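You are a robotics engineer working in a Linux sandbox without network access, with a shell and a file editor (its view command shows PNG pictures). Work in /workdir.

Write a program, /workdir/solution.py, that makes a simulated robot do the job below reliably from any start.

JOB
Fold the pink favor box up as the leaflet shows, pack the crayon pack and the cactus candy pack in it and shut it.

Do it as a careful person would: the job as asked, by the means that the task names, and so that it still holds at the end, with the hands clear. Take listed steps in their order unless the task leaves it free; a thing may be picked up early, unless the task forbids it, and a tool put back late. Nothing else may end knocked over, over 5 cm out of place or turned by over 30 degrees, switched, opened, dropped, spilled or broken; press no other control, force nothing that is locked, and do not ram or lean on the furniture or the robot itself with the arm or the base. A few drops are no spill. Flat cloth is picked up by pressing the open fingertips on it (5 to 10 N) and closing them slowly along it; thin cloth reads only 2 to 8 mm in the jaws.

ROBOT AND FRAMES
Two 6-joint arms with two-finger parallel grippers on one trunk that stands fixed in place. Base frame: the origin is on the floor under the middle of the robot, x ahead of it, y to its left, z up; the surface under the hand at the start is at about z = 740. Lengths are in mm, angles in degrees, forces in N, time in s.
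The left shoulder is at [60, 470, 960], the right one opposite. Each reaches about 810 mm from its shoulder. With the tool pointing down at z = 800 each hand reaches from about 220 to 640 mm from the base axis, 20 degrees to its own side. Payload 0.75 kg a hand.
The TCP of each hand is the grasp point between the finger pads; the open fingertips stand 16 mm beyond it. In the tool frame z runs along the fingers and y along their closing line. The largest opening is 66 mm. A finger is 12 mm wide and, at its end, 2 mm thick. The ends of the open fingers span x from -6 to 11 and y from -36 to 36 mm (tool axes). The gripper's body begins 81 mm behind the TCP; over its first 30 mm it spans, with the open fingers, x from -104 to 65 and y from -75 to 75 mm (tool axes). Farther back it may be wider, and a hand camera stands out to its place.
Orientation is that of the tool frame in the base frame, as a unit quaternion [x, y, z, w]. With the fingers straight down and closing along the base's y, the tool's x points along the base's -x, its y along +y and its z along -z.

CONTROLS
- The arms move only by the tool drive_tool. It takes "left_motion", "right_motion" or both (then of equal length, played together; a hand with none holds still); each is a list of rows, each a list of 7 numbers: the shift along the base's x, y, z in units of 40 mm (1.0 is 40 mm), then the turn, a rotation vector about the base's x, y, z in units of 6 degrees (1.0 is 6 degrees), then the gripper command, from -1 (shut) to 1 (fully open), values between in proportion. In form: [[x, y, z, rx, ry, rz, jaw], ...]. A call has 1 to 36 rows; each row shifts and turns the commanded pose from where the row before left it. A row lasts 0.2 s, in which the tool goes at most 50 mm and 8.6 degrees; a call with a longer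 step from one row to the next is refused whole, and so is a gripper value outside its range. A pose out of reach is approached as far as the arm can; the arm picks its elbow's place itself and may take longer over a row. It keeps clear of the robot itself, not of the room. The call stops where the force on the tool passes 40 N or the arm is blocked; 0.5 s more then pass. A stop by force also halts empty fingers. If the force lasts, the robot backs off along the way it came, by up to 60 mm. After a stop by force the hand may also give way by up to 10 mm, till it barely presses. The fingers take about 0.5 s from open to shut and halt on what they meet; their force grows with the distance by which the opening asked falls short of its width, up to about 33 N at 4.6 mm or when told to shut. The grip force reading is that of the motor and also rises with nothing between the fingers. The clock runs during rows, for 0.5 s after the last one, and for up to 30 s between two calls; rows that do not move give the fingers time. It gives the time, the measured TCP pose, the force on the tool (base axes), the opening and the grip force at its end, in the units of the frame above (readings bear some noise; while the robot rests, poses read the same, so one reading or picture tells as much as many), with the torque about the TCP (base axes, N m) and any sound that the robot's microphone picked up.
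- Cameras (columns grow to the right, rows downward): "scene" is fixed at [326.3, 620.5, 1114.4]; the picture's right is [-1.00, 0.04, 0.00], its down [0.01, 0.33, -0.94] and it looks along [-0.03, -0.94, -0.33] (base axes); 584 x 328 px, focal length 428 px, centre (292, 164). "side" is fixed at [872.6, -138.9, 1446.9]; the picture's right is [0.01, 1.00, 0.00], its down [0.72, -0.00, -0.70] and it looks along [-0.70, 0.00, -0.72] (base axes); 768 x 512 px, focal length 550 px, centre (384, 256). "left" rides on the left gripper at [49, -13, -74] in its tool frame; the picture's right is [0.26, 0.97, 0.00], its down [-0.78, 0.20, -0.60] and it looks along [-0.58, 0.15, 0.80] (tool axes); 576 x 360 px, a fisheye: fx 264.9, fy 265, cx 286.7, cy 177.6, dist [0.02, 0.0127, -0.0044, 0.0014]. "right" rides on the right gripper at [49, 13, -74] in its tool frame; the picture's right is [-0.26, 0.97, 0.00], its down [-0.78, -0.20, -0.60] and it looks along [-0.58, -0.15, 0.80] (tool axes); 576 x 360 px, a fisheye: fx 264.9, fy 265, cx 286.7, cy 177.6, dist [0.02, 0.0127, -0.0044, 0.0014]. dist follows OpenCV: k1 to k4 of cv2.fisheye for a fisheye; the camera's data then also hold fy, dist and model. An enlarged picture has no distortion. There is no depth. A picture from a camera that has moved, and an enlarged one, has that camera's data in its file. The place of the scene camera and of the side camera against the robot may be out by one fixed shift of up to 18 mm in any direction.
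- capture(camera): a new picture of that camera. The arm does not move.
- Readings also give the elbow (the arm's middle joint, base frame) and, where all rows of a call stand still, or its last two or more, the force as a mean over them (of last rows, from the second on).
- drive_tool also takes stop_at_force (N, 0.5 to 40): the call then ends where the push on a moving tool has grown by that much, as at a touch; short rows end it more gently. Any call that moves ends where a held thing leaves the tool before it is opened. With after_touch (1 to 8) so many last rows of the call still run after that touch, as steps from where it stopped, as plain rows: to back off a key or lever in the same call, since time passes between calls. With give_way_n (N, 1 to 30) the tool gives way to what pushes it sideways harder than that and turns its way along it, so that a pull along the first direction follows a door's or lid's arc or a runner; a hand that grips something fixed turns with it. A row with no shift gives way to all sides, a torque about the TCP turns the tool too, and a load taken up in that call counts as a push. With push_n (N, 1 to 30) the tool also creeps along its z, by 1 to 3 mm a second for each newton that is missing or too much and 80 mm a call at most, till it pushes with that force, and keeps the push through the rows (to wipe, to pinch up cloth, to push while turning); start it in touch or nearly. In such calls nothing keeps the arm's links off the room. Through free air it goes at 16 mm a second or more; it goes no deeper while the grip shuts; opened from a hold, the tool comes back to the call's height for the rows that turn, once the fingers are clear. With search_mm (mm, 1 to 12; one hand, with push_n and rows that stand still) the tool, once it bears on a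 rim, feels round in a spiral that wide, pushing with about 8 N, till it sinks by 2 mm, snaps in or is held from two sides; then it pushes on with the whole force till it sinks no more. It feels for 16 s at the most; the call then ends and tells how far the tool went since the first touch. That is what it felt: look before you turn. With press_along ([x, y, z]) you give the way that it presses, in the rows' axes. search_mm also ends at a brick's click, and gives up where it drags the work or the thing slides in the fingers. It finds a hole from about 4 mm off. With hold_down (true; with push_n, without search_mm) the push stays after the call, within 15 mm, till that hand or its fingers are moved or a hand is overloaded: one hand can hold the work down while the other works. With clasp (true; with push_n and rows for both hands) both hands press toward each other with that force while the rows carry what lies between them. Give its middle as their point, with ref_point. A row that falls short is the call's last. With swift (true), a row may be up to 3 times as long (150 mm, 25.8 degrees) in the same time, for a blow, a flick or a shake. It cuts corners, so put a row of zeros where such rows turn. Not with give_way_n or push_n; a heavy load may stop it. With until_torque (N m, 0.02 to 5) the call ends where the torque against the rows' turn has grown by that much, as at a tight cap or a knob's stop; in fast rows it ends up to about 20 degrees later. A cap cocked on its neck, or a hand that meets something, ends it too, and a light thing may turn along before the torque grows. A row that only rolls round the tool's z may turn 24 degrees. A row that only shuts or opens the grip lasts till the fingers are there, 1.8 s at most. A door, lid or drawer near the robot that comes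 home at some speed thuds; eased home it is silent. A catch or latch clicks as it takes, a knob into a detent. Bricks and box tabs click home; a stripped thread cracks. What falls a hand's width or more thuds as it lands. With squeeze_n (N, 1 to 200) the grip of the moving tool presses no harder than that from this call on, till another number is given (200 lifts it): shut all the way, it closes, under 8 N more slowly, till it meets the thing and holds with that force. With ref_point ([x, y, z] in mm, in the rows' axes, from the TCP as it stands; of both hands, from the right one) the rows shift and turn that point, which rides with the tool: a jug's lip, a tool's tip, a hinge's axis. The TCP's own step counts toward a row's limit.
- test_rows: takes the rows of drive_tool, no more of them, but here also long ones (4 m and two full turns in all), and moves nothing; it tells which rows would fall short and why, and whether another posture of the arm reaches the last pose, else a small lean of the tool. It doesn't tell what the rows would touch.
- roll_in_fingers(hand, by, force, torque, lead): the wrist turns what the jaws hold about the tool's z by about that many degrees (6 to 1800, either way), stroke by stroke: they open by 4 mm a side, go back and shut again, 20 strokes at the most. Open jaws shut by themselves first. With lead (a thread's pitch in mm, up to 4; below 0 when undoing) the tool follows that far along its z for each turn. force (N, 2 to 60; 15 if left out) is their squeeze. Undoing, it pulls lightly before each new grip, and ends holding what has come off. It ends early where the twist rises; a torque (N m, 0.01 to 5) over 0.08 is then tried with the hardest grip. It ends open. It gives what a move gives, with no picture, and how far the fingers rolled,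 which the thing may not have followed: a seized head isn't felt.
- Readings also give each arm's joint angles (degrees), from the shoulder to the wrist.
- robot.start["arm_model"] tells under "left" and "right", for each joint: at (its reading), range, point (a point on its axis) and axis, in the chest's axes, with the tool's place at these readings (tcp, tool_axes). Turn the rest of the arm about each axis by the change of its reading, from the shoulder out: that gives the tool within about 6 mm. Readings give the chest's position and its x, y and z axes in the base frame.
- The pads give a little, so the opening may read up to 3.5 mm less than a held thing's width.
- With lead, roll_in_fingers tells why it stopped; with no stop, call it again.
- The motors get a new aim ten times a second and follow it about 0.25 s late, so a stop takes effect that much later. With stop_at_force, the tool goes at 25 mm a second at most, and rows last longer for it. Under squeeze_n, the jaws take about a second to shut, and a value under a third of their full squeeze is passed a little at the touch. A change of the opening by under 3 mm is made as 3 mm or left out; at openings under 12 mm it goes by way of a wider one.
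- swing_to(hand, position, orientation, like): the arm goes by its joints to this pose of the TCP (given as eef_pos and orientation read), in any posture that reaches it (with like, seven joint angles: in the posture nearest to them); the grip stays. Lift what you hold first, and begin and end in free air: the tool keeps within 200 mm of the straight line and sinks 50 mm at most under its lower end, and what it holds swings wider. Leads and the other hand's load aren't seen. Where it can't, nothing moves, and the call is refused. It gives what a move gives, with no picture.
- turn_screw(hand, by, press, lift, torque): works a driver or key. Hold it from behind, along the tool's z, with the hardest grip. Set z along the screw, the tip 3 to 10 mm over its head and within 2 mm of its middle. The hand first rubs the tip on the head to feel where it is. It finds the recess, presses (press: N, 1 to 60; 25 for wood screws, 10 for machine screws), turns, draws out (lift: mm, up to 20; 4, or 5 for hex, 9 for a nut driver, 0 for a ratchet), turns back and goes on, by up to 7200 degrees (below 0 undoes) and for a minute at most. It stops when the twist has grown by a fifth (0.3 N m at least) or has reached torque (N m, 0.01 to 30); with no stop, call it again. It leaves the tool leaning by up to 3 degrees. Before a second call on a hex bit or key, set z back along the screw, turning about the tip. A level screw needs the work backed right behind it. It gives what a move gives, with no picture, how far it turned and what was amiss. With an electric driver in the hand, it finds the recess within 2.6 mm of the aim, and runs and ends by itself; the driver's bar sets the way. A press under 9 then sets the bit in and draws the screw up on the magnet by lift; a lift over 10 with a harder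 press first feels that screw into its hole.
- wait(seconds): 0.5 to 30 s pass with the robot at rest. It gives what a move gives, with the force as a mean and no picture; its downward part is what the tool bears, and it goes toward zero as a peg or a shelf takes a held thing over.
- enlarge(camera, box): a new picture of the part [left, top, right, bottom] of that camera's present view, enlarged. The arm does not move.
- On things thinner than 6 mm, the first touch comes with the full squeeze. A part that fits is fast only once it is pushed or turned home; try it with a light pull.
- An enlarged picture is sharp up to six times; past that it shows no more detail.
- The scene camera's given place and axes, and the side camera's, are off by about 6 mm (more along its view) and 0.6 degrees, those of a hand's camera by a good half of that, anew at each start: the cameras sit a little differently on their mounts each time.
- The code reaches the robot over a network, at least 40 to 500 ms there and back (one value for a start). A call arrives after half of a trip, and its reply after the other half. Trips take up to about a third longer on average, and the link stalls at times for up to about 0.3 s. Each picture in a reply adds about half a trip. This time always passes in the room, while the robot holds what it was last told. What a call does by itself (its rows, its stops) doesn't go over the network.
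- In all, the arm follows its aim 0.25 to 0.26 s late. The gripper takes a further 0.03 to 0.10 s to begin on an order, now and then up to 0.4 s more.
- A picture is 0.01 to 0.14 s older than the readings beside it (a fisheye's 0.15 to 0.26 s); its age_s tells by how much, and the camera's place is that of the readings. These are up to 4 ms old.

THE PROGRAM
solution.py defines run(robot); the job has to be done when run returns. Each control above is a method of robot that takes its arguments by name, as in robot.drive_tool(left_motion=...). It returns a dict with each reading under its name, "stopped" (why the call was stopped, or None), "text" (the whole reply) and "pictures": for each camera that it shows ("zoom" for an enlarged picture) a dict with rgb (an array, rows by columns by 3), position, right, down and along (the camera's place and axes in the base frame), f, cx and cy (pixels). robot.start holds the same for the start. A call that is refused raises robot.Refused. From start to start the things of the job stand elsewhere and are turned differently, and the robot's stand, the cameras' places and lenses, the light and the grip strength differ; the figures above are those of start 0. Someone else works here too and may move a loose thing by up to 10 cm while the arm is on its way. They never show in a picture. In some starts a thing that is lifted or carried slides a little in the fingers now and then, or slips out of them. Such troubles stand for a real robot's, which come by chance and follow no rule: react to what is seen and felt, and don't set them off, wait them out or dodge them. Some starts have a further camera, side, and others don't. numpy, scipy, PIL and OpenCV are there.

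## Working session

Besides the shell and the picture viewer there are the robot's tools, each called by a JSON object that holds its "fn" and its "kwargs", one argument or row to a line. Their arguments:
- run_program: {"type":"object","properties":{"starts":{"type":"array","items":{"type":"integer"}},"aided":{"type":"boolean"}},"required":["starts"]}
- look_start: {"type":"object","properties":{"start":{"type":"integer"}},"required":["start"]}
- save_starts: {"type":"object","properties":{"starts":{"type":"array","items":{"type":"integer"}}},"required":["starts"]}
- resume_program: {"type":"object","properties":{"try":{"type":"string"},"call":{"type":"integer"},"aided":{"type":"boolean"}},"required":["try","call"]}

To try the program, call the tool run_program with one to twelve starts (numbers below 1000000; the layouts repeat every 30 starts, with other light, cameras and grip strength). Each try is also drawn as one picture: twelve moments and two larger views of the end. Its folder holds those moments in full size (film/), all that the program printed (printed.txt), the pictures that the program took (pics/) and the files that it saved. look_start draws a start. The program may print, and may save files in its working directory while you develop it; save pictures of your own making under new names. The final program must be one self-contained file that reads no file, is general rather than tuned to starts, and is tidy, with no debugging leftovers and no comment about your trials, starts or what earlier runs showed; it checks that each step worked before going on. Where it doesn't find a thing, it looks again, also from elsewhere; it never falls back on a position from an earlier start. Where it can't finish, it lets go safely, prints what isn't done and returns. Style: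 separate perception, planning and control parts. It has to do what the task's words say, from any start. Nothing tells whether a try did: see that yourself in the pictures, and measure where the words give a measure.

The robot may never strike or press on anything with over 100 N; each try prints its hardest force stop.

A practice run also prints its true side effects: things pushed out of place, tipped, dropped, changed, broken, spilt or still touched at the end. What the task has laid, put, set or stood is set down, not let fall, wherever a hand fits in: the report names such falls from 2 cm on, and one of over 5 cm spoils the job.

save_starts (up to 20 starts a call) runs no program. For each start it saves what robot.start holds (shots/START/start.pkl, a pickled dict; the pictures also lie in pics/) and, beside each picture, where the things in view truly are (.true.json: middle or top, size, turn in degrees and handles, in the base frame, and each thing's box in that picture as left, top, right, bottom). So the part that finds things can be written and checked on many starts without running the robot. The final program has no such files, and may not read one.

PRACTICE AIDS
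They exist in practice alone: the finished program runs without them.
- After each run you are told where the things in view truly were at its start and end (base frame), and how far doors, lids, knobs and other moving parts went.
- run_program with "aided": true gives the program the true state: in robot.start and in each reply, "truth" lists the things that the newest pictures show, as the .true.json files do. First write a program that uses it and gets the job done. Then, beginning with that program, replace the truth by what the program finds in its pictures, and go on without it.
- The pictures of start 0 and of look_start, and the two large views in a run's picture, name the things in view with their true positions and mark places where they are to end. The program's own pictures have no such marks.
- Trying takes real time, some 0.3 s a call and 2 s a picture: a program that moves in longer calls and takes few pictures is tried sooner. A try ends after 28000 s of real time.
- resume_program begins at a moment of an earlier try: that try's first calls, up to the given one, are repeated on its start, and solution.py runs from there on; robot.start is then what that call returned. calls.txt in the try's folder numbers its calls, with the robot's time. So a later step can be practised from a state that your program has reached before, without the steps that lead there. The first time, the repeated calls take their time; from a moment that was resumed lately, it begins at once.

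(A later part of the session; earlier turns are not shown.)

{"fn": "run_program", "kwargs": {
  "starts": [2415,2424,2400,2402,2405,2406],
  "aided": true
}}

```text
start 2415: the program ran to its end; ended at 1298 s after 640 calls; force stops 1, the hardest at 40 N; side effects: none; picture: runs/097_start2415/film.png
truly, at the start (base frame, mm): pink favor box middle [387.0, 31.0, 741.0], turned -64.0 degrees; crayon pack middle [362.0, 348.0, 749.0], turned 52.0 degrees; pink favor box inside top [391.0, 33.0, 743.0], turned -64.0 degrees; cactus candy pack middle [468.0, -226.0, 750.0], turned 151.0 degrees; pink favor box left inner wall middle [311.0, 191.0, 741.0], turned to 0.0 degrees (shut 90.0, open 0.0); pink favor box left wall top middle [324.0, 163.0, 741.0], turned to 0.0 degrees (shut 90.0, open 0.0); pink favor box left outer wall middle [337.0, 135.0, 741.0], turned to -0.0 degrees (shut 90.0, open 0.0); pink favor box left back ear middle [414.0, 165.0, 741.0], turned to 0.0 degrees (shut 90.0, open 0.0); pink favor box right front ear middle [360.0, -104.0, 741.0], turned to -0.0 degrees (shut 90.0, open 0.0); pink favor box left front ear middle [265.0, 94.0, 741.0], turned to -0.0 degrees (shut 90.0, open 0.0); pink favor box left lid wing middle [496.0, 191.0, 741.0], turned to 0.0 degrees (shut 90.0, open 0.0); pink favor box right outer wall middle [437.0, -74.0, 741.0], turned to -0.0 degrees (shut 90.0, open 0.0); pink favor box front wall middle [312.0, -5.0, 741.0], turned to 0.0 degrees (shut 90.0, open 0.0); pink favor box right wall top middle [451.0, -102.0, 741.0], turned to 0.0 degrees (shut 90.0, open 0.0); pink favor box right inner wall middle [464.0, -129.0, 741.0], turned to 0.0 degrees (shut 90.0, open 0.0);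 pink favor box back wall middle [463.0, 67.0, 741.0], turned to -0.0 degrees (shut 90.0, open 0.0)
truly, at the end (base frame, mm): pink favor box middle [351.0, 9.0, 741.0], turned -83.0 degrees; crayon pack middle [487.0, 400.0, 749.0], turned 31.0 degrees; pink favor box inside top [355.0, 9.0, 743.0], turned -83.0 degrees; cactus candy pack middle [506.0, -375.0, 750.0], turned 152.0 degrees; pink favor box right inner wall middle [365.0, -98.0, 809.0], turned to 78.9 degrees (shut 90.0, open 0.0); pink favor box right wall top middle [367.0, -116.0, 787.0], turned to 6.2 degrees (shut 90.0, open 0.0); pink favor box left lid wing middle [397.0, 112.0, 853.0], turned to 0.1 degrees (shut 90.0, open 0.0); pink favor box right lid wing middle [420.0, -81.0, 853.0], turned to 4.5 degrees (shut 90.0, open 0.0); pink favor box left wall top middle [341.0, 93.0, 797.0], turned to 87.5 degrees (shut 90.0, open 0.0); pink favor box right outer wall middle [365.0, -97.0, 763.0], turned to 50.5 degrees (shut 90.0, open 0.0); pink favor box left outer wall middle [340.0, 96.0, 769.0], turned to 89.5 degrees (shut 90.0, open 0.0); pink favor box right front ear middle [331.0, -80.0, 767.0], turned to 88.3 degrees (shut 90.0, open 0.0); pink favor box left inner wall middle [341.0, 89.0, 770.0], turned to 91.7 degrees (shut 90.0, open 0.0); pink favor box left back ear middle [372.0, 97.0, 768.0], turned to 89.5 degrees (shut 90.0, open 0.0); pink favor box left front ear middle [310.0, 89.0, 767.0], turned to 89.5 degrees (shut 90.0, open 0.0); pink favor box right back ear middle [394.0, -73.0, 768.0], turned to 87.5 degrees (shut 90.0, open 0.0)
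truly, parts that move: pink favor box left inner wall turns from 90 (shut) to 0 (open) degrees: 0 at the start, 0 to 110.9 on the way, 91.7 at the end; pink favor box left wall top turns from 90 (shut) to 0 (open) degrees: 0 at the start, 0 to 98.1 on the way, 87.5 at the end; pink favor box left outer wall turns from 90 (shut) to 0 (open) degrees: -0 at the start, -0 to 90.5 on the way, 89.5 at the end; pink favor box left back ear turns from 90 (shut) to 0 (open) degrees: 0 at the start, 0 to 172 on the way, 89.5 at the end; pink favor box right front ear turns from 90 (shut) to 0 (open) degrees: -0 at the start, -36 to 172 on the way, 88.3 at the end; pink favor box left front ear turns from 90 (shut) to 0 (open) degrees: -0 at the start, -36 to 172 on the way, 89.5 at the end; pink favor box left lid wing turns from 90 (shut) to 0 (open) degrees: 0 at the start, 0 to 0.2 on the way, 0.1 at the end; pink favor box right outer wall turns from 90 (shut) to 0 (open) degrees: -0 at the start, -0 to 90.8 on the way, 50.5 at the end
8 lock_side the left wall has not locked
9 lock_side the right wall has not locked
9 lock_side the right wall has not locked
9 lock_side the right wall has not locked
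9 lock_side the right wall has not locked
9 lock_side the right wall has not locked
Gave up, as the right wall has not locked. Not done: roll the right wall in and lock it; pack the crayons; pack the candy; fold the lid's wings in; shut the lid; make sure that the wings are inside.

start 2424: the program ran to its end; ended at 1623 s after 690 calls; force stops 1, the hardest at 40 N; side effects: none; picture: runs/097_start2424/film.png
truly, at the start (base frame, mm): pink favor box middle [339.0, -63.0, 741.0], turned -66.0 degrees; crayon pack middle [383.0, 140.0, 749.0], turned 19.0 degrees; pink favor box inside top [343.0, -61.0, 743.0], turned -66.0 degrees; cactus candy pack middle [452.0, -317.0, 750.0], turned 180.0 degrees; pink favor box right inner wall middle [411.0, -225.0, 741.0], turned to 0.0 degrees (shut 90.0, open 0.0); pink favor box right wall top middle [399.0, -197.0, 741.0], turned to 0.0 degrees (shut 90.0, open 0.0); pink favor box left outer wall middle [293.0, 43.0, 741.0], turned to -0.0 degrees (shut 90.0, open 0.0); pink favor box left wall top middle [280.0, 71.0, 741.0], turned to 0.0 degrees (shut 90.0, open 0.0); pink favor box right outer wall middle [386.0, -169.0, 741.0], turned to -0.0 degrees (shut 90.0, open 0.0); pink favor box left inner wall middle [268.0, 99.0, 741.0], turned to 0.0 degrees (shut 90.0, open 0.0); pink favor box left back ear middle [371.0, 71.0, 741.0], turned to 0.0 degrees (shut 90.0, open 0.0); pink favor box left front ear middle [219.0, 4.0, 741.0], turned to -0.0 degrees (shut 90.0, open 0.0); pink favor box right back ear middle [459.0, -130.0, 741.0], turned to 0.0 degrees (shut 90.0, open 0.0); pink favor box right front ear middle [308.0, -197.0, 741.0], turned to -0.0 degrees (shut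 90.0, open 0.0); favor box leaflet middle [721.0, -155.0, 873.0], turned -95.0 degrees; pink favor box back wall middle [416.0, -29.0, 741.0], turned to -0.0 degrees (shut 90.0, open 0.0)
truly, at the end (base frame, mm): pink favor box middle [388.0, -12.0, 741.0], turned -98.0 degrees; crayon pack middle [505.0, 380.0, 749.0], turned 30.0 degrees; pink favor box inside top [392.0, -13.0, 743.0], turned -98.0 degrees; cactus candy pack middle [498.0, -390.0, 750.0], turned 149.0 degrees; pink favor box left wall top middle [405.0, 110.0, 788.0], turned to 20.4 degrees (shut 90.0, open 0.0); pink favor box left inner wall middle [402.0, 90.0, 807.0], turned to 70.9 degrees (shut 90.0, open 0.0); pink favor box right inner wall middle [363.0, -188.0, 742.0], turned to -0.0 degrees (shut 90.0, open 0.0); pink favor box right wall top middle [367.0, -158.0, 742.0], turned to 0.1 degrees (shut 90.0, open 0.0); pink favor box left outer wall middle [403.0, 92.0, 763.0], turned to 51.6 degrees (shut 90.0, open 0.0); pink favor box left front ear middle [362.0, 78.0, 773.0], turned to 88.4 degrees (shut 90.0, open 0.0); pink favor box right outer wall middle [372.0, -127.0, 742.0], turned to 0.3 degrees (shut 90.0, open 0.0); pink favor box right back ear middle [434.0, -99.0, 777.0], turned to 103.5 degrees (shut 90.0, open 0.0); pink favor box right front ear middle [338.0, -90.0, 773.0], turned to 92.4 degrees (shut 90.0, open 0.0); pink favor box right lid wing middle [505.0, -126.0, 824.0], turned to 14.2 degrees (shut 90.0, open 0.0); pink favor box left back ear middle [457.0, 64.0, 778.0], turned to 89.1 degrees (shut 90.0, open 0.0); pink favor box left lid wing middle [535.0, 65.0, 820.0], turned to -0.4 degrees (shut 90.0, open 0.0)
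truly, parts that move: pink favor box right inner wall turns from 90 (shut) to 0 (open) degrees: 0 at the start, 0 to 0 on the way, -0 at the end; pink favor box right wall top turns from 90 (shut) to 0 (open) degrees: 0 at the start, 0 to 0.1 on the way, 0.1 at the end; pink favor box left outer wall turns from 90 (shut) to 0 (open) degrees: -0 at the start, -0 to 90.8 on the way, 51.6 at the end; pink favor box left wall top turns from 90 (shut) to 0 (open) degrees: 0 at the start, -8.7 to 98.6 on the way, 20.4 at the end; pink favor box right outer wall turns from 90 (shut) to 0 (open) degrees: -0 at the start, -0 to 5.7 on the way, 0.3 at the end; pink favor box left inner wall turns from 90 (shut) to 0 (open) degrees: 0 at the start, 0 to 122.3 on the way, 70.9 at the end; pink favor box left back ear turns from 90 (shut) to 0 (open) degrees: 0 at the start, 0 to 172 on the way, 89.1 at the end; pink favor box left front ear turns from 90 (shut) to 0 (open) degrees: -0 at the start, -25.2 to 172 on the way, 88.4 at the end
8 lock_side the left wall has not locked
8 lock_side stopped in row 8 (left hand): the force on the tool passed i
8 lock_side the left wall has not locked
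8 lock_side the left wall has not locked
8 lock_side the left wall has not locked
Gave up, as the left wall has not locked. Not done: roll the left wall in and lock it; roll the right wall in and lock it; pack the crayons; pack the candy; fold the lid's wings in; shut the lid; make sure that the wings are inside.

start 2400: the program ran to its end; ended at 1352 s after 623 calls; force stops 0; side effects: none; picture: runs/097_start2400/film.png
truly, at the start (base frame, mm): pink favor box middle [247.0, -71.0, 741.0], turned -92.0 degrees; crayon pack middle [419.0, 97.0, 749.0], turned 40.0 degrees; pink favor box inside top [251.0, -72.0, 743.0], turned -92.0 degrees; cactus candy pack middle [391.0, -376.0, 750.0], turned -105.0 degrees; pink favor box right lid wing middle [411.0, -174.0, 741.0], turned to 0.0 degrees (shut 90.0, open 0.0); pink favor box right back ear middle [326.0, -184.0, 741.0], turned to 0.0 degrees (shut 90.0, open 0.0); pink favor box right inner wall middle [241.0, -248.0, 741.0], turned to 0.0 degrees (shut 90.0, open 0.0); pink favor box right wall top middle [242.0, -218.0, 741.0], turned to 0.0 degrees (shut 90.0, open 0.0); pink favor box right outer wall middle [243.0, -187.0, 741.0], turned to -0.0 degrees (shut 90.0, open 0.0); pink favor box left back ear middle [333.0, 36.0, 741.0], turned to 0.0 degrees (shut 90.0, open 0.0); pink favor box left outer wall middle [250.0, 45.0, 741.0], turned to -0.0 degrees (shut 90.0, open 0.0); pink favor box left wall top middle [251.0, 75.0, 741.0], turned to 0.0 degrees (shut 90.0, open 0.0); pink favor box back wall middle [331.0, -74.0, 741.0], turned to -0.0 degrees (shut 90.0, open 0.0); favor box leaflet middle [664.0, -147.0, 873.0], turned -99.0 degrees; pink favor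 box left inner wall middle [252.0, 106.0, 741.0], turned to 0.0 degrees (shut 90.0, open 0.0); pink favor box lid middle [413.0, -77.0, 741.0], turned to -0.0 degrees (shut 90.0, open 0.0)
truly, at the end (base frame, mm): pink favor box middle [349.0, 7.0, 741.0], turned -90.0 degrees; crayon pack middle [500.0, 386.0, 749.0], turned 30.0 degrees; pink favor box inside top [353.0, 7.0, 743.0], turned -90.0 degrees; cactus candy pack middle [391.0, -376.0, 750.0], turned -105.0 degrees; pink favor box right inner wall middle [350.0, -104.0, 811.0], turned to 71.6 degrees (shut 90.0, open 0.0); pink favor box right wall top middle [350.0, -119.0, 787.0], turned to 6.1 degrees (shut 90.0, open 0.0); pink favor box right lid wing middle [406.0, -90.0, 853.0], turned to 4.2 degrees (shut 90.0, open 0.0); pink favor box left lid wing middle [406.0, 104.0, 853.0], turned to 0.1 degrees (shut 90.0, open 0.0); pink favor box left wall top middle [348.0, 92.0, 796.0], turned to 92.9 degrees (shut 90.0, open 0.0); pink favor box right outer wall middle [350.0, -99.0, 763.0], turned to 50.1 degrees (shut 90.0, open 0.0); pink favor box left outer wall middle [348.0, 95.0, 769.0], turned to 89.5 degrees (shut 90.0, open 0.0); pink favor box right front ear middle [318.0, -79.0, 767.0], turned to 88.2 degrees (shut 90.0, open 0.0); pink favor box left front ear middle [317.0, 92.0, 767.0], turned to 89.5 degrees (shut 90.0, open 0.0); pink favor box left inner wall middle [348.0, 88.0, 769.0], turned to 86.3 degrees (shut 90.0, open 0.0); pink favor box right back ear middle [381.0, -79.0, 768.0], turned to 87.6 degrees (shut 90.0, open 0.0); pink favor box left back ear middle [380.0, 92.0, 768.0], turned to 89.5 degrees (shut 90.0, open 0.0)
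truly, parts that move: pink favor box right lid wing turns from 90 (shut) to 0 (open) degrees: 0 at the start, 0 to 45.8 on the way, 4.2 at the end; pink favor box right back ear turns from 90 (shut) to 0 (open) degrees: 0 at the start, 0 to 172 on the way, 87.6 at the end; pink favor box right inner wall turns from 90 (shut) to 0 (open) degrees: 0 at the start, 0 to 120.6 on the way, 71.6 at the end; pink favor box right wall top turns from 90 (shut) to 0 (open) degrees: 0 at the start, -10.4 to 98.5 on the way, 6.1 at the end; pink favor box right outer wall turns from 90 (shut) to 0 (open) degrees: -0 at the start, -0 to 90.8 on the way, 50.1 at the end; pink favor box left back ear turns from 90 (shut) to 0 (open) degrees: 0 at the start, 0 to 172 on the way, 89.5 at the end; pink favor box left outer wall turns from 90 (shut) to 0 (open) degrees: -0 at the start, -0 to 90.6 on the way, 89.5 at the end; pink favor box left wall top turns from 90 (shut) to 0 (open) degrees: 0 at the start, 0 to 97.9 on the way, 92.9 at the end
8 lock_side the left wall has not locked
9 lock_side the right wall has not locked
9 lock_side the right wall has not locked
9 lock_side the right wall has not locked
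9 lock_side the right wall has not locked
9 lock_side the right wall has not locked
Gave up, as the right wall has not locked. Not done: roll the right wall in and lock it; pack the crayons; pack the candy; fold the lid's wings in; shut the lid; make sure that the wings are inside.

start 2402: the program ran to its end; ended at 1068 s after 611 calls; force stops 1, the hardest at 40 N; side effects: none; picture: runs/097_start2402/film.png
truly, at the start (base frame, mm): pink favor box middle [374.0, -34.0, 741.0], turned -56.0 degrees; crayon pack middle [342.0, 319.0, 749.0], turned 99.0 degrees; pink favor box inside top [377.0, -32.0, 743.0], turned -56.0 degrees; cactus candy pack middle [313.0, -283.0, 750.0], turned 107.0 degrees; pink favor box left back ear middle [382.0, 103.0, 741.0], turned to 0.0 degrees (shut 90.0, open 0.0); pink favor box left lid wing middle [459.0, 140.0, 741.0], turned to 0.0 degrees (shut 90.0, open 0.0); pink favor box left wall top middle [292.0, 88.0, 741.0], turned to 0.0 degrees (shut 90.0, open 0.0); pink favor box left outer wall middle [310.0, 62.0, 741.0], turned to -0.0 degrees (shut 90.0, open 0.0); pink favor box left inner wall middle [275.0, 113.0, 741.0], turned to 0.0 degrees (shut 90.0, open 0.0); pink favor box back wall middle [444.0, 13.0, 741.0], turned to -0.0 degrees (shut 90.0, open 0.0); pink favor box lid middle [512.0, 58.0, 741.0], turned to -0.0 degrees (shut 90.0, open 0.0); pink favor box tuck flap middle [578.0, 102.0, 741.0], turned to -0.0 degrees (shut 90.0, open 0.0); pink favor box left front ear middle [244.0, 11.0, 741.0], turned to -0.0 degrees (shut 90.0, open 0.0); pink favor box front wall middle [305.0, -81.0, 741.0], turned to 0.0 degrees (shut 90.0, open 0.0); pink favor box right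 lid wing middle [567.0, -21.0, 741.0], turned to 0.0 degrees (shut 90.0, open 0.0); pink favor box right front ear middle [367.0, -171.0, 741.0], turned to -0.0 degrees (shut 90.0, open 0.0)
truly, at the end (base frame, mm): pink favor box middle [366.0, 14.0, 741.0], turned -92.0 degrees; crayon pack middle [505.0, 390.0, 749.0], turned 30.0 degrees; pink favor box inside top [370.0, 14.0, 743.0], turned -92.0 degrees; cactus candy pack middle [505.0, -379.0, 750.0], turned 150.0 degrees; pink favor box right inner wall middle [363.0, -85.0, 805.0], turned to 69.1 degrees (shut 90.0, open 0.0); pink favor box right lid wing middle [422.0, -85.0, 853.0], turned to -1.9 degrees (shut 90.0, open 0.0); pink favor box right wall top middle [362.0, -109.0, 788.0], turned to 30.3 degrees (shut 90.0, open 0.0); pink favor box right outer wall middle [363.0, -91.0, 763.0], turned to 52.0 degrees (shut 90.0, open 0.0); pink favor box right front ear middle [332.0, -71.0, 767.0], turned to 89.0 degrees (shut 90.0, open 0.0); pink favor box right back ear middle [396.0, -72.0, 768.0], turned to 89.6 degrees (shut 90.0, open 0.0); pink favor box lid middle [424.0, 12.0, 851.0], turned to -0.3 degrees (shut 90.0, open 0.0); pink favor box left lid wing middle [427.0, 109.0, 853.0], turned to 0.1 degrees (shut 90.0, open 0.0); pink favor box left wall top middle [368.0, 99.0, 796.0], turned to 92.0 degrees (shut 90.0, open 0.0); pink favor box tuck flap middle [426.0, 12.0, 930.0], turned to 0.1 degrees (shut 90.0, open 0.0); pink favor box front wall middle [310.0, 15.0, 769.0], turned to 90.8 degrees (shut 90.0, open 0.0); pink favor box back wall middle [423.0, 12.0, 769.0], turned to 89.1 degrees (shut 90.0, open 0.0)
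truly, parts that move: pink favor box left back ear turns from 90 (shut) to 0 (open) degrees: 0 at the start, 0 to 172 on the way, 89.5 at the end; pink favor box left lid wing turns from 90 (shut) to 0 (open) degrees: 0 at the start, 0 to 0.1 on the way, 0.1 at the end; pink favor box left wall top turns from 90 (shut) to 0 (open) degrees: 0 at the start, 0 to 98.1 on the way, 92 at the end; pink favor box left outer wall turns from 90 (shut) to 0 (open) degrees: -0 at the start, -0 to 90.5 on the way, 89.7 at the end; pink favor box left inner wall turns from 90 (shut) to 0 (open) degrees: 0 at the start, 0 to 110.4 on the way, 87.2 at the end; pink favor box back wall turns from 90 (shut) to 0 (open) degrees: -0 at the start, -0 to 92.9 on the way, 89.1 at the end; pink favor box lid turns from 90 (shut) to 0 (open) degrees: -0 at the start, -1.3 to 7.3 on the way, -0.3 at the end; pink favor box tuck flap turns from 90 (shut) to 0 (open) degrees: -0 at the start, -0 to 0.1 on the way, 0.1 at the end
1 make_room the candy pack is not in the fingers
8 lock_side the left wall has not locked
9 lock_side the right wall has not locked
9 lock_side stopped in row 9 (right hand): the force on the tool passed 
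9 lock_side the right wall has not locked
9 lock_side the right wall has not locked
9 lock_side the right wall has not locked

start 2405: the program ran to its end; ended at 1217 s after 570 calls; force stops 1, the hardest at 40 N; side effects: none; picture: runs/097_start2405/film.png
truly, at the start (base frame, mm): pink favor box middle [315.0, -23.0, 741.0], turned -70.0 degrees; crayon pack middle [329.0, 336.0, 749.0], turned 74.0 degrees; pink favor box inside top [319.0, -21.0, 743.0], turned -70.0 degrees; cactus candy pack middle [297.0, -321.0, 750.0], turned 70.0 degrees; pink favor box left back ear middle [355.0, 109.0, 741.0], turned to 0.0 degrees (shut 90.0, open 0.0); pink favor box left wall top middle [265.0, 115.0, 741.0], turned to 0.0 degrees (shut 90.0, open 0.0); pink favor box left outer wall middle [275.0, 86.0, 741.0], turned to -0.0 degrees (shut 90.0, open 0.0); pink favor box left inner wall middle [254.0, 144.0, 741.0], turned to 0.0 degrees (shut 90.0, open 0.0); pink favor box left lid wing middle [439.0, 126.0, 741.0], turned to 0.0 degrees (shut 90.0, open 0.0); pink favor box back wall middle [394.0, 6.0, 741.0], turned to -0.0 degrees (shut 90.0, open 0.0); pink favor box right inner wall middle [376.0, -189.0, 741.0], turned to 0.0 degrees (shut 90.0, open 0.0); pink favor box left front ear middle [200.0, 52.0, 741.0], turned to -0.0 degrees (shut 90.0, open 0.0); pink favor box right wall top middle [366.0, -161.0, 741.0], turned to 0.0 degrees (shut 90.0, open 0.0); pink favor box lid middle [471.0, 35.0, 741.0], turned to -0.0 degrees (shut 90.0, open 0.0); pink favor box right outer wall middle [355.0, -132.0, 741.0], turned to -0.0 degrees (shut 90.0, open 0.0); pink favor box right back ear middle [430.0, -97.0, 741.0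], turned to 0.0 degrees (shut 90.0, open 0.0)
truly, at the end (base frame, mm): pink favor box middle [347.0, 21.0, 741.0], turned -115.0 degrees; crayon pack middle [499.0, 390.0, 749.0], turned 30.0 degrees; pink favor box inside top [350.0, 19.0, 743.0], turned -115.0 degrees; cactus candy pack middle [506.0, -385.0, 750.0], turned -30.0 degrees; pink favor box right lid wing middle [422.0, -120.0, 828.0], turned to 16.8 degrees (shut 90.0, open 0.0); pink favor box left inner wall middle [395.0, 126.0, 811.0], turned to 70.3 degrees (shut 90.0, open 0.0); pink favor box left wall top middle [400.0, 136.0, 785.0], turned to 1.8 degrees (shut 90.0, open 0.0); pink favor box left front ear middle [353.0, 112.0, 768.0], turned to 88.4 degrees (shut 90.0, open 0.0); pink favor box right back ear middle [365.0, -75.0, 777.0], turned to 103.6 degrees (shut 90.0, open 0.0); pink favor box left outer wall middle [391.0, 118.0, 762.0], turned to 48.0 degrees (shut 90.0, open 0.0); pink favor box right inner wall middle [273.0, -140.0, 743.0], turned to 0.0 degrees (shut 90.0, open 0.0); pink favor box right wall top middle [286.0, -113.0, 743.0], turned to 0.1 degrees (shut 90.0, open 0.0); pink favor box right outer wall middle [299.0, -85.0, 742.0], turned to 1.2 degrees (shut 90.0, open 0.0); pink favor box left back ear middle [433.0, 75.0, 778.0], turned to 88.4 degrees (shut 90.0, open 0.0); pink favor box lid middle [465.0, -33.0, 823.0], turned to -0.5 degrees (shut 90.0, open 0.0); pink favor box right front ear middle [283.0, -43.0, 768.0], turned to 91.3 degrees (shut 90.0, open 0.0)
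truly, parts that move: pink favor box left back ear turns from 90 (shut) to 0 (open) degrees: 0 at the start, 0 to 172 on the way, 88.4 at the end; pink favor box left wall top turns from 90 (shut) to 0 (open) degrees: 0 at the start, -15.2 to 98.2 on the way, 1.8 at the end; pink favor box left outer wall turns from 90 (shut) to 0 (open) degrees: -0 at the start, -0 to 90.5 on the way, 48 at the end; pink favor box left inner wall turns from 90 (shut) to 0 (open) degrees: 0 at the start, 0 to 131 on the way, 70.3 at the end; pink favor box left lid wing turns from 90 (shut) to 0 (open) degrees: 0 at the start, 0 to 0.4 on the way, 0.3 at the end; pink favor box back wall turns from 90 (shut) to 0 (open) degrees: -0 at the start, -0 to 92.4 on the way, 58.7 at the end; pink favor box right inner wall turns from 90 (shut) to 0 (open) degrees: 0 at the start, -0.1 to 0.2 on the way, 0 at the end; pink favor box left front ear turns from 90 (shut) to 0 (open) degrees: -0 at the start, -45.8 to 172 on the way, 88.4 at the end
8 lock_side the left wall has not locked
8 lock_side the left wall has not locked
8 lock_side stopped in row 7 (left hand): the force on the tool passed i
8 lock_side the box does not look as it should
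8 lock_side the box does not look as it should
Gave up, as the box does not look as it should. Not done: roll the left wall in and lock it; roll the right wall in and lock it; pack the crayons; pack the candy; fold the lid's wings in; shut the lid; make sure that the wings are inside.

start 2406: the program ran to its end; ended at 1664 s after 731 calls; force stops 1, the hardest at 40 N; side effects: none; picture: runs/097_start2406/film.png
truly, at the start (base frame, mm): pink favor box middle [281.0, -145.0, 741.0], turned -76.0 degrees; crayon pack middle [309.0, 192.0, 749.0], turned 128.0 degrees; pink favor box inside top [285.0, -144.0, 743.0], turned -76.0 degrees; cactus candy pack middle [394.0, -356.0, 750.0], turned -167.0 degrees; pink favor box left back ear middle [335.0, -19.0, 741.0], turned to 0.0 degrees (shut 90.0, open 0.0); pink favor box left lid wing middle [421.0, -11.0, 741.0], turned to 0.0 degrees (shut 90.0, open 0.0); pink favor box left wall top middle [246.0, -2.0, 741.0], turned to 0.0 degrees (shut 90.0, open 0.0); pink favor box left inner wall middle [239.0, 27.0, 741.0], turned to 0.0 degrees (shut 90.0, open 0.0); pink favor box left outer wall middle [254.0, -32.0, 741.0], turned to -0.0 degrees (shut 90.0, open 0.0); pink favor box right inner wall middle [323.0, -317.0, 741.0], turned to 0.0 degrees (shut 90.0, open 0.0); pink favor box back wall middle [363.0, -125.0, 741.0], turned to -0.0 degrees (shut 90.0, open 0.0); pink favor box right wall top middle [316.0, -288.0, 741.0], turned to 0.0 degrees (shut 90.0, open 0.0); pink favor box lid middle [443.0, -105.0, 741.0], turned to -0.0 degrees (shut 90.0, open 0.0); pink favor box right outer wall middle [309.0, -258.0, 741.0], turned to -0.0 degrees (shut 90.0, open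 0.0); pink favor box right back ear middle [388.0, -232.0, 741.0], turned to 0.0 degrees (shut 90.0, open 0.0); pink favor box left front ear middle [175.0, -58.0, 741.0], turned to -0.0 degrees (shut 90.0, open 0.0)
truly, at the end (base frame, mm): pink favor box middle [369.0, 12.0, 741.0], turned -97.0 degrees; crayon pack middle [502.0, 394.0, 749.0], turned -150.0 degrees; pink favor box inside top [373.0, 11.0, 743.0], turned -97.0 degrees; cactus candy pack middle [394.0, -356.0, 750.0], turned -167.0 degrees; pink favor box left wall top middle [383.0, 134.0, 788.0], turned to 31.8 degrees (shut 90.0, open 0.0); pink favor box left inner wall middle [381.0, 111.0, 804.0], turned to 67.9 degrees (shut 90.0, open 0.0); pink favor box right inner wall middle [348.0, -164.0, 742.0], turned to -0.0 degrees (shut 90.0, open 0.0); pink favor box right wall top middle [352.0, -134.0, 742.0], turned to 0.0 degrees (shut 90.0, open 0.0); pink favor box left outer wall middle [381.0, 117.0, 763.0], turned to 51.5 degrees (shut 90.0, open 0.0); pink favor box left front ear middle [344.0, 101.0, 771.0], turned to 89.2 degrees (shut 90.0, open 0.0); pink favor box right outer wall middle [355.0, -103.0, 742.0], turned to 0.5 degrees (shut 90.0, open 0.0); pink favor box right back ear middle [417.0, -73.0, 777.0], turned to 103.6 degrees (shut 90.0, open 0.0); pink favor box right lid wing middle [486.0, -99.0, 826.0], turned to 18.5 degrees (shut 90.0, open 0.0); pink favor box right front ear middle [324.0, -67.0, 771.0], turned to 92.1 degrees (shut 90.0, open 0.0); pink favor box left back ear middle [436.0, 90.0, 778.0], turned to 88.0 degrees (shut 90.0, open 0.0); pink favor box left lid wing middle [513.0, 93.0, 821.0], turned to 0.1 degrees (shut 90.0, open 0.0)
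truly, parts that move: pink favor box left back ear turns from 90 (shut) to 0 (open) degrees: 0 at the start, 0 to 172 on the way, 88 at the end; pink favor box left lid wing turns from 90 (shut) to 0 (open) degrees: 0 at the start, 0 to 0.1 on the way, 0.1 at the end; pink favor box left wall top turns from 90 (shut) to 0 (open) degrees: 0 at the start, -9.7 to 98.3 on the way, 31.8 at the end; pink favor box left inner wall turns from 90 (shut) to 0 (open) degrees: 0 at the start, 0 to 123 on the way, 67.9 at the end; pink favor box left outer wall turns from 90 (shut) to 0 (open) degrees: -0 at the start, -0 to 90.5 on the way, 51.5 at the end; pink favor box right inner wall turns from 90 (shut) to 0 (open) degrees: 0 at the start, 0 to 0 on the way, -0 at the end; pink favor box back wall turns from 90 (shut) to 0 (open) degrees: -0 at the start, -0 to 95.7 on the way, 46 at the end; pink favor box right wall top turns from 90 (shut) to 0 (open) degrees: 0 at the start, 0 to 0.1 on the way, 0 at the end
8 lock_side the left wall has not locked
8 lock_side the left wall has not locked
8 lock_side stopped in row 8 (left hand): the force on the tool passed i
8 lock_side the left wall has not locked
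8 lock_side the left wall has not locked
Gave up, as the left wall has not locked. Not done: roll the left wall in and lock it; roll the right wall in and lock it; pack the crayons; pack the candy; fold the lid's wings in; shut the lid; make sure that the wings are inside.
```

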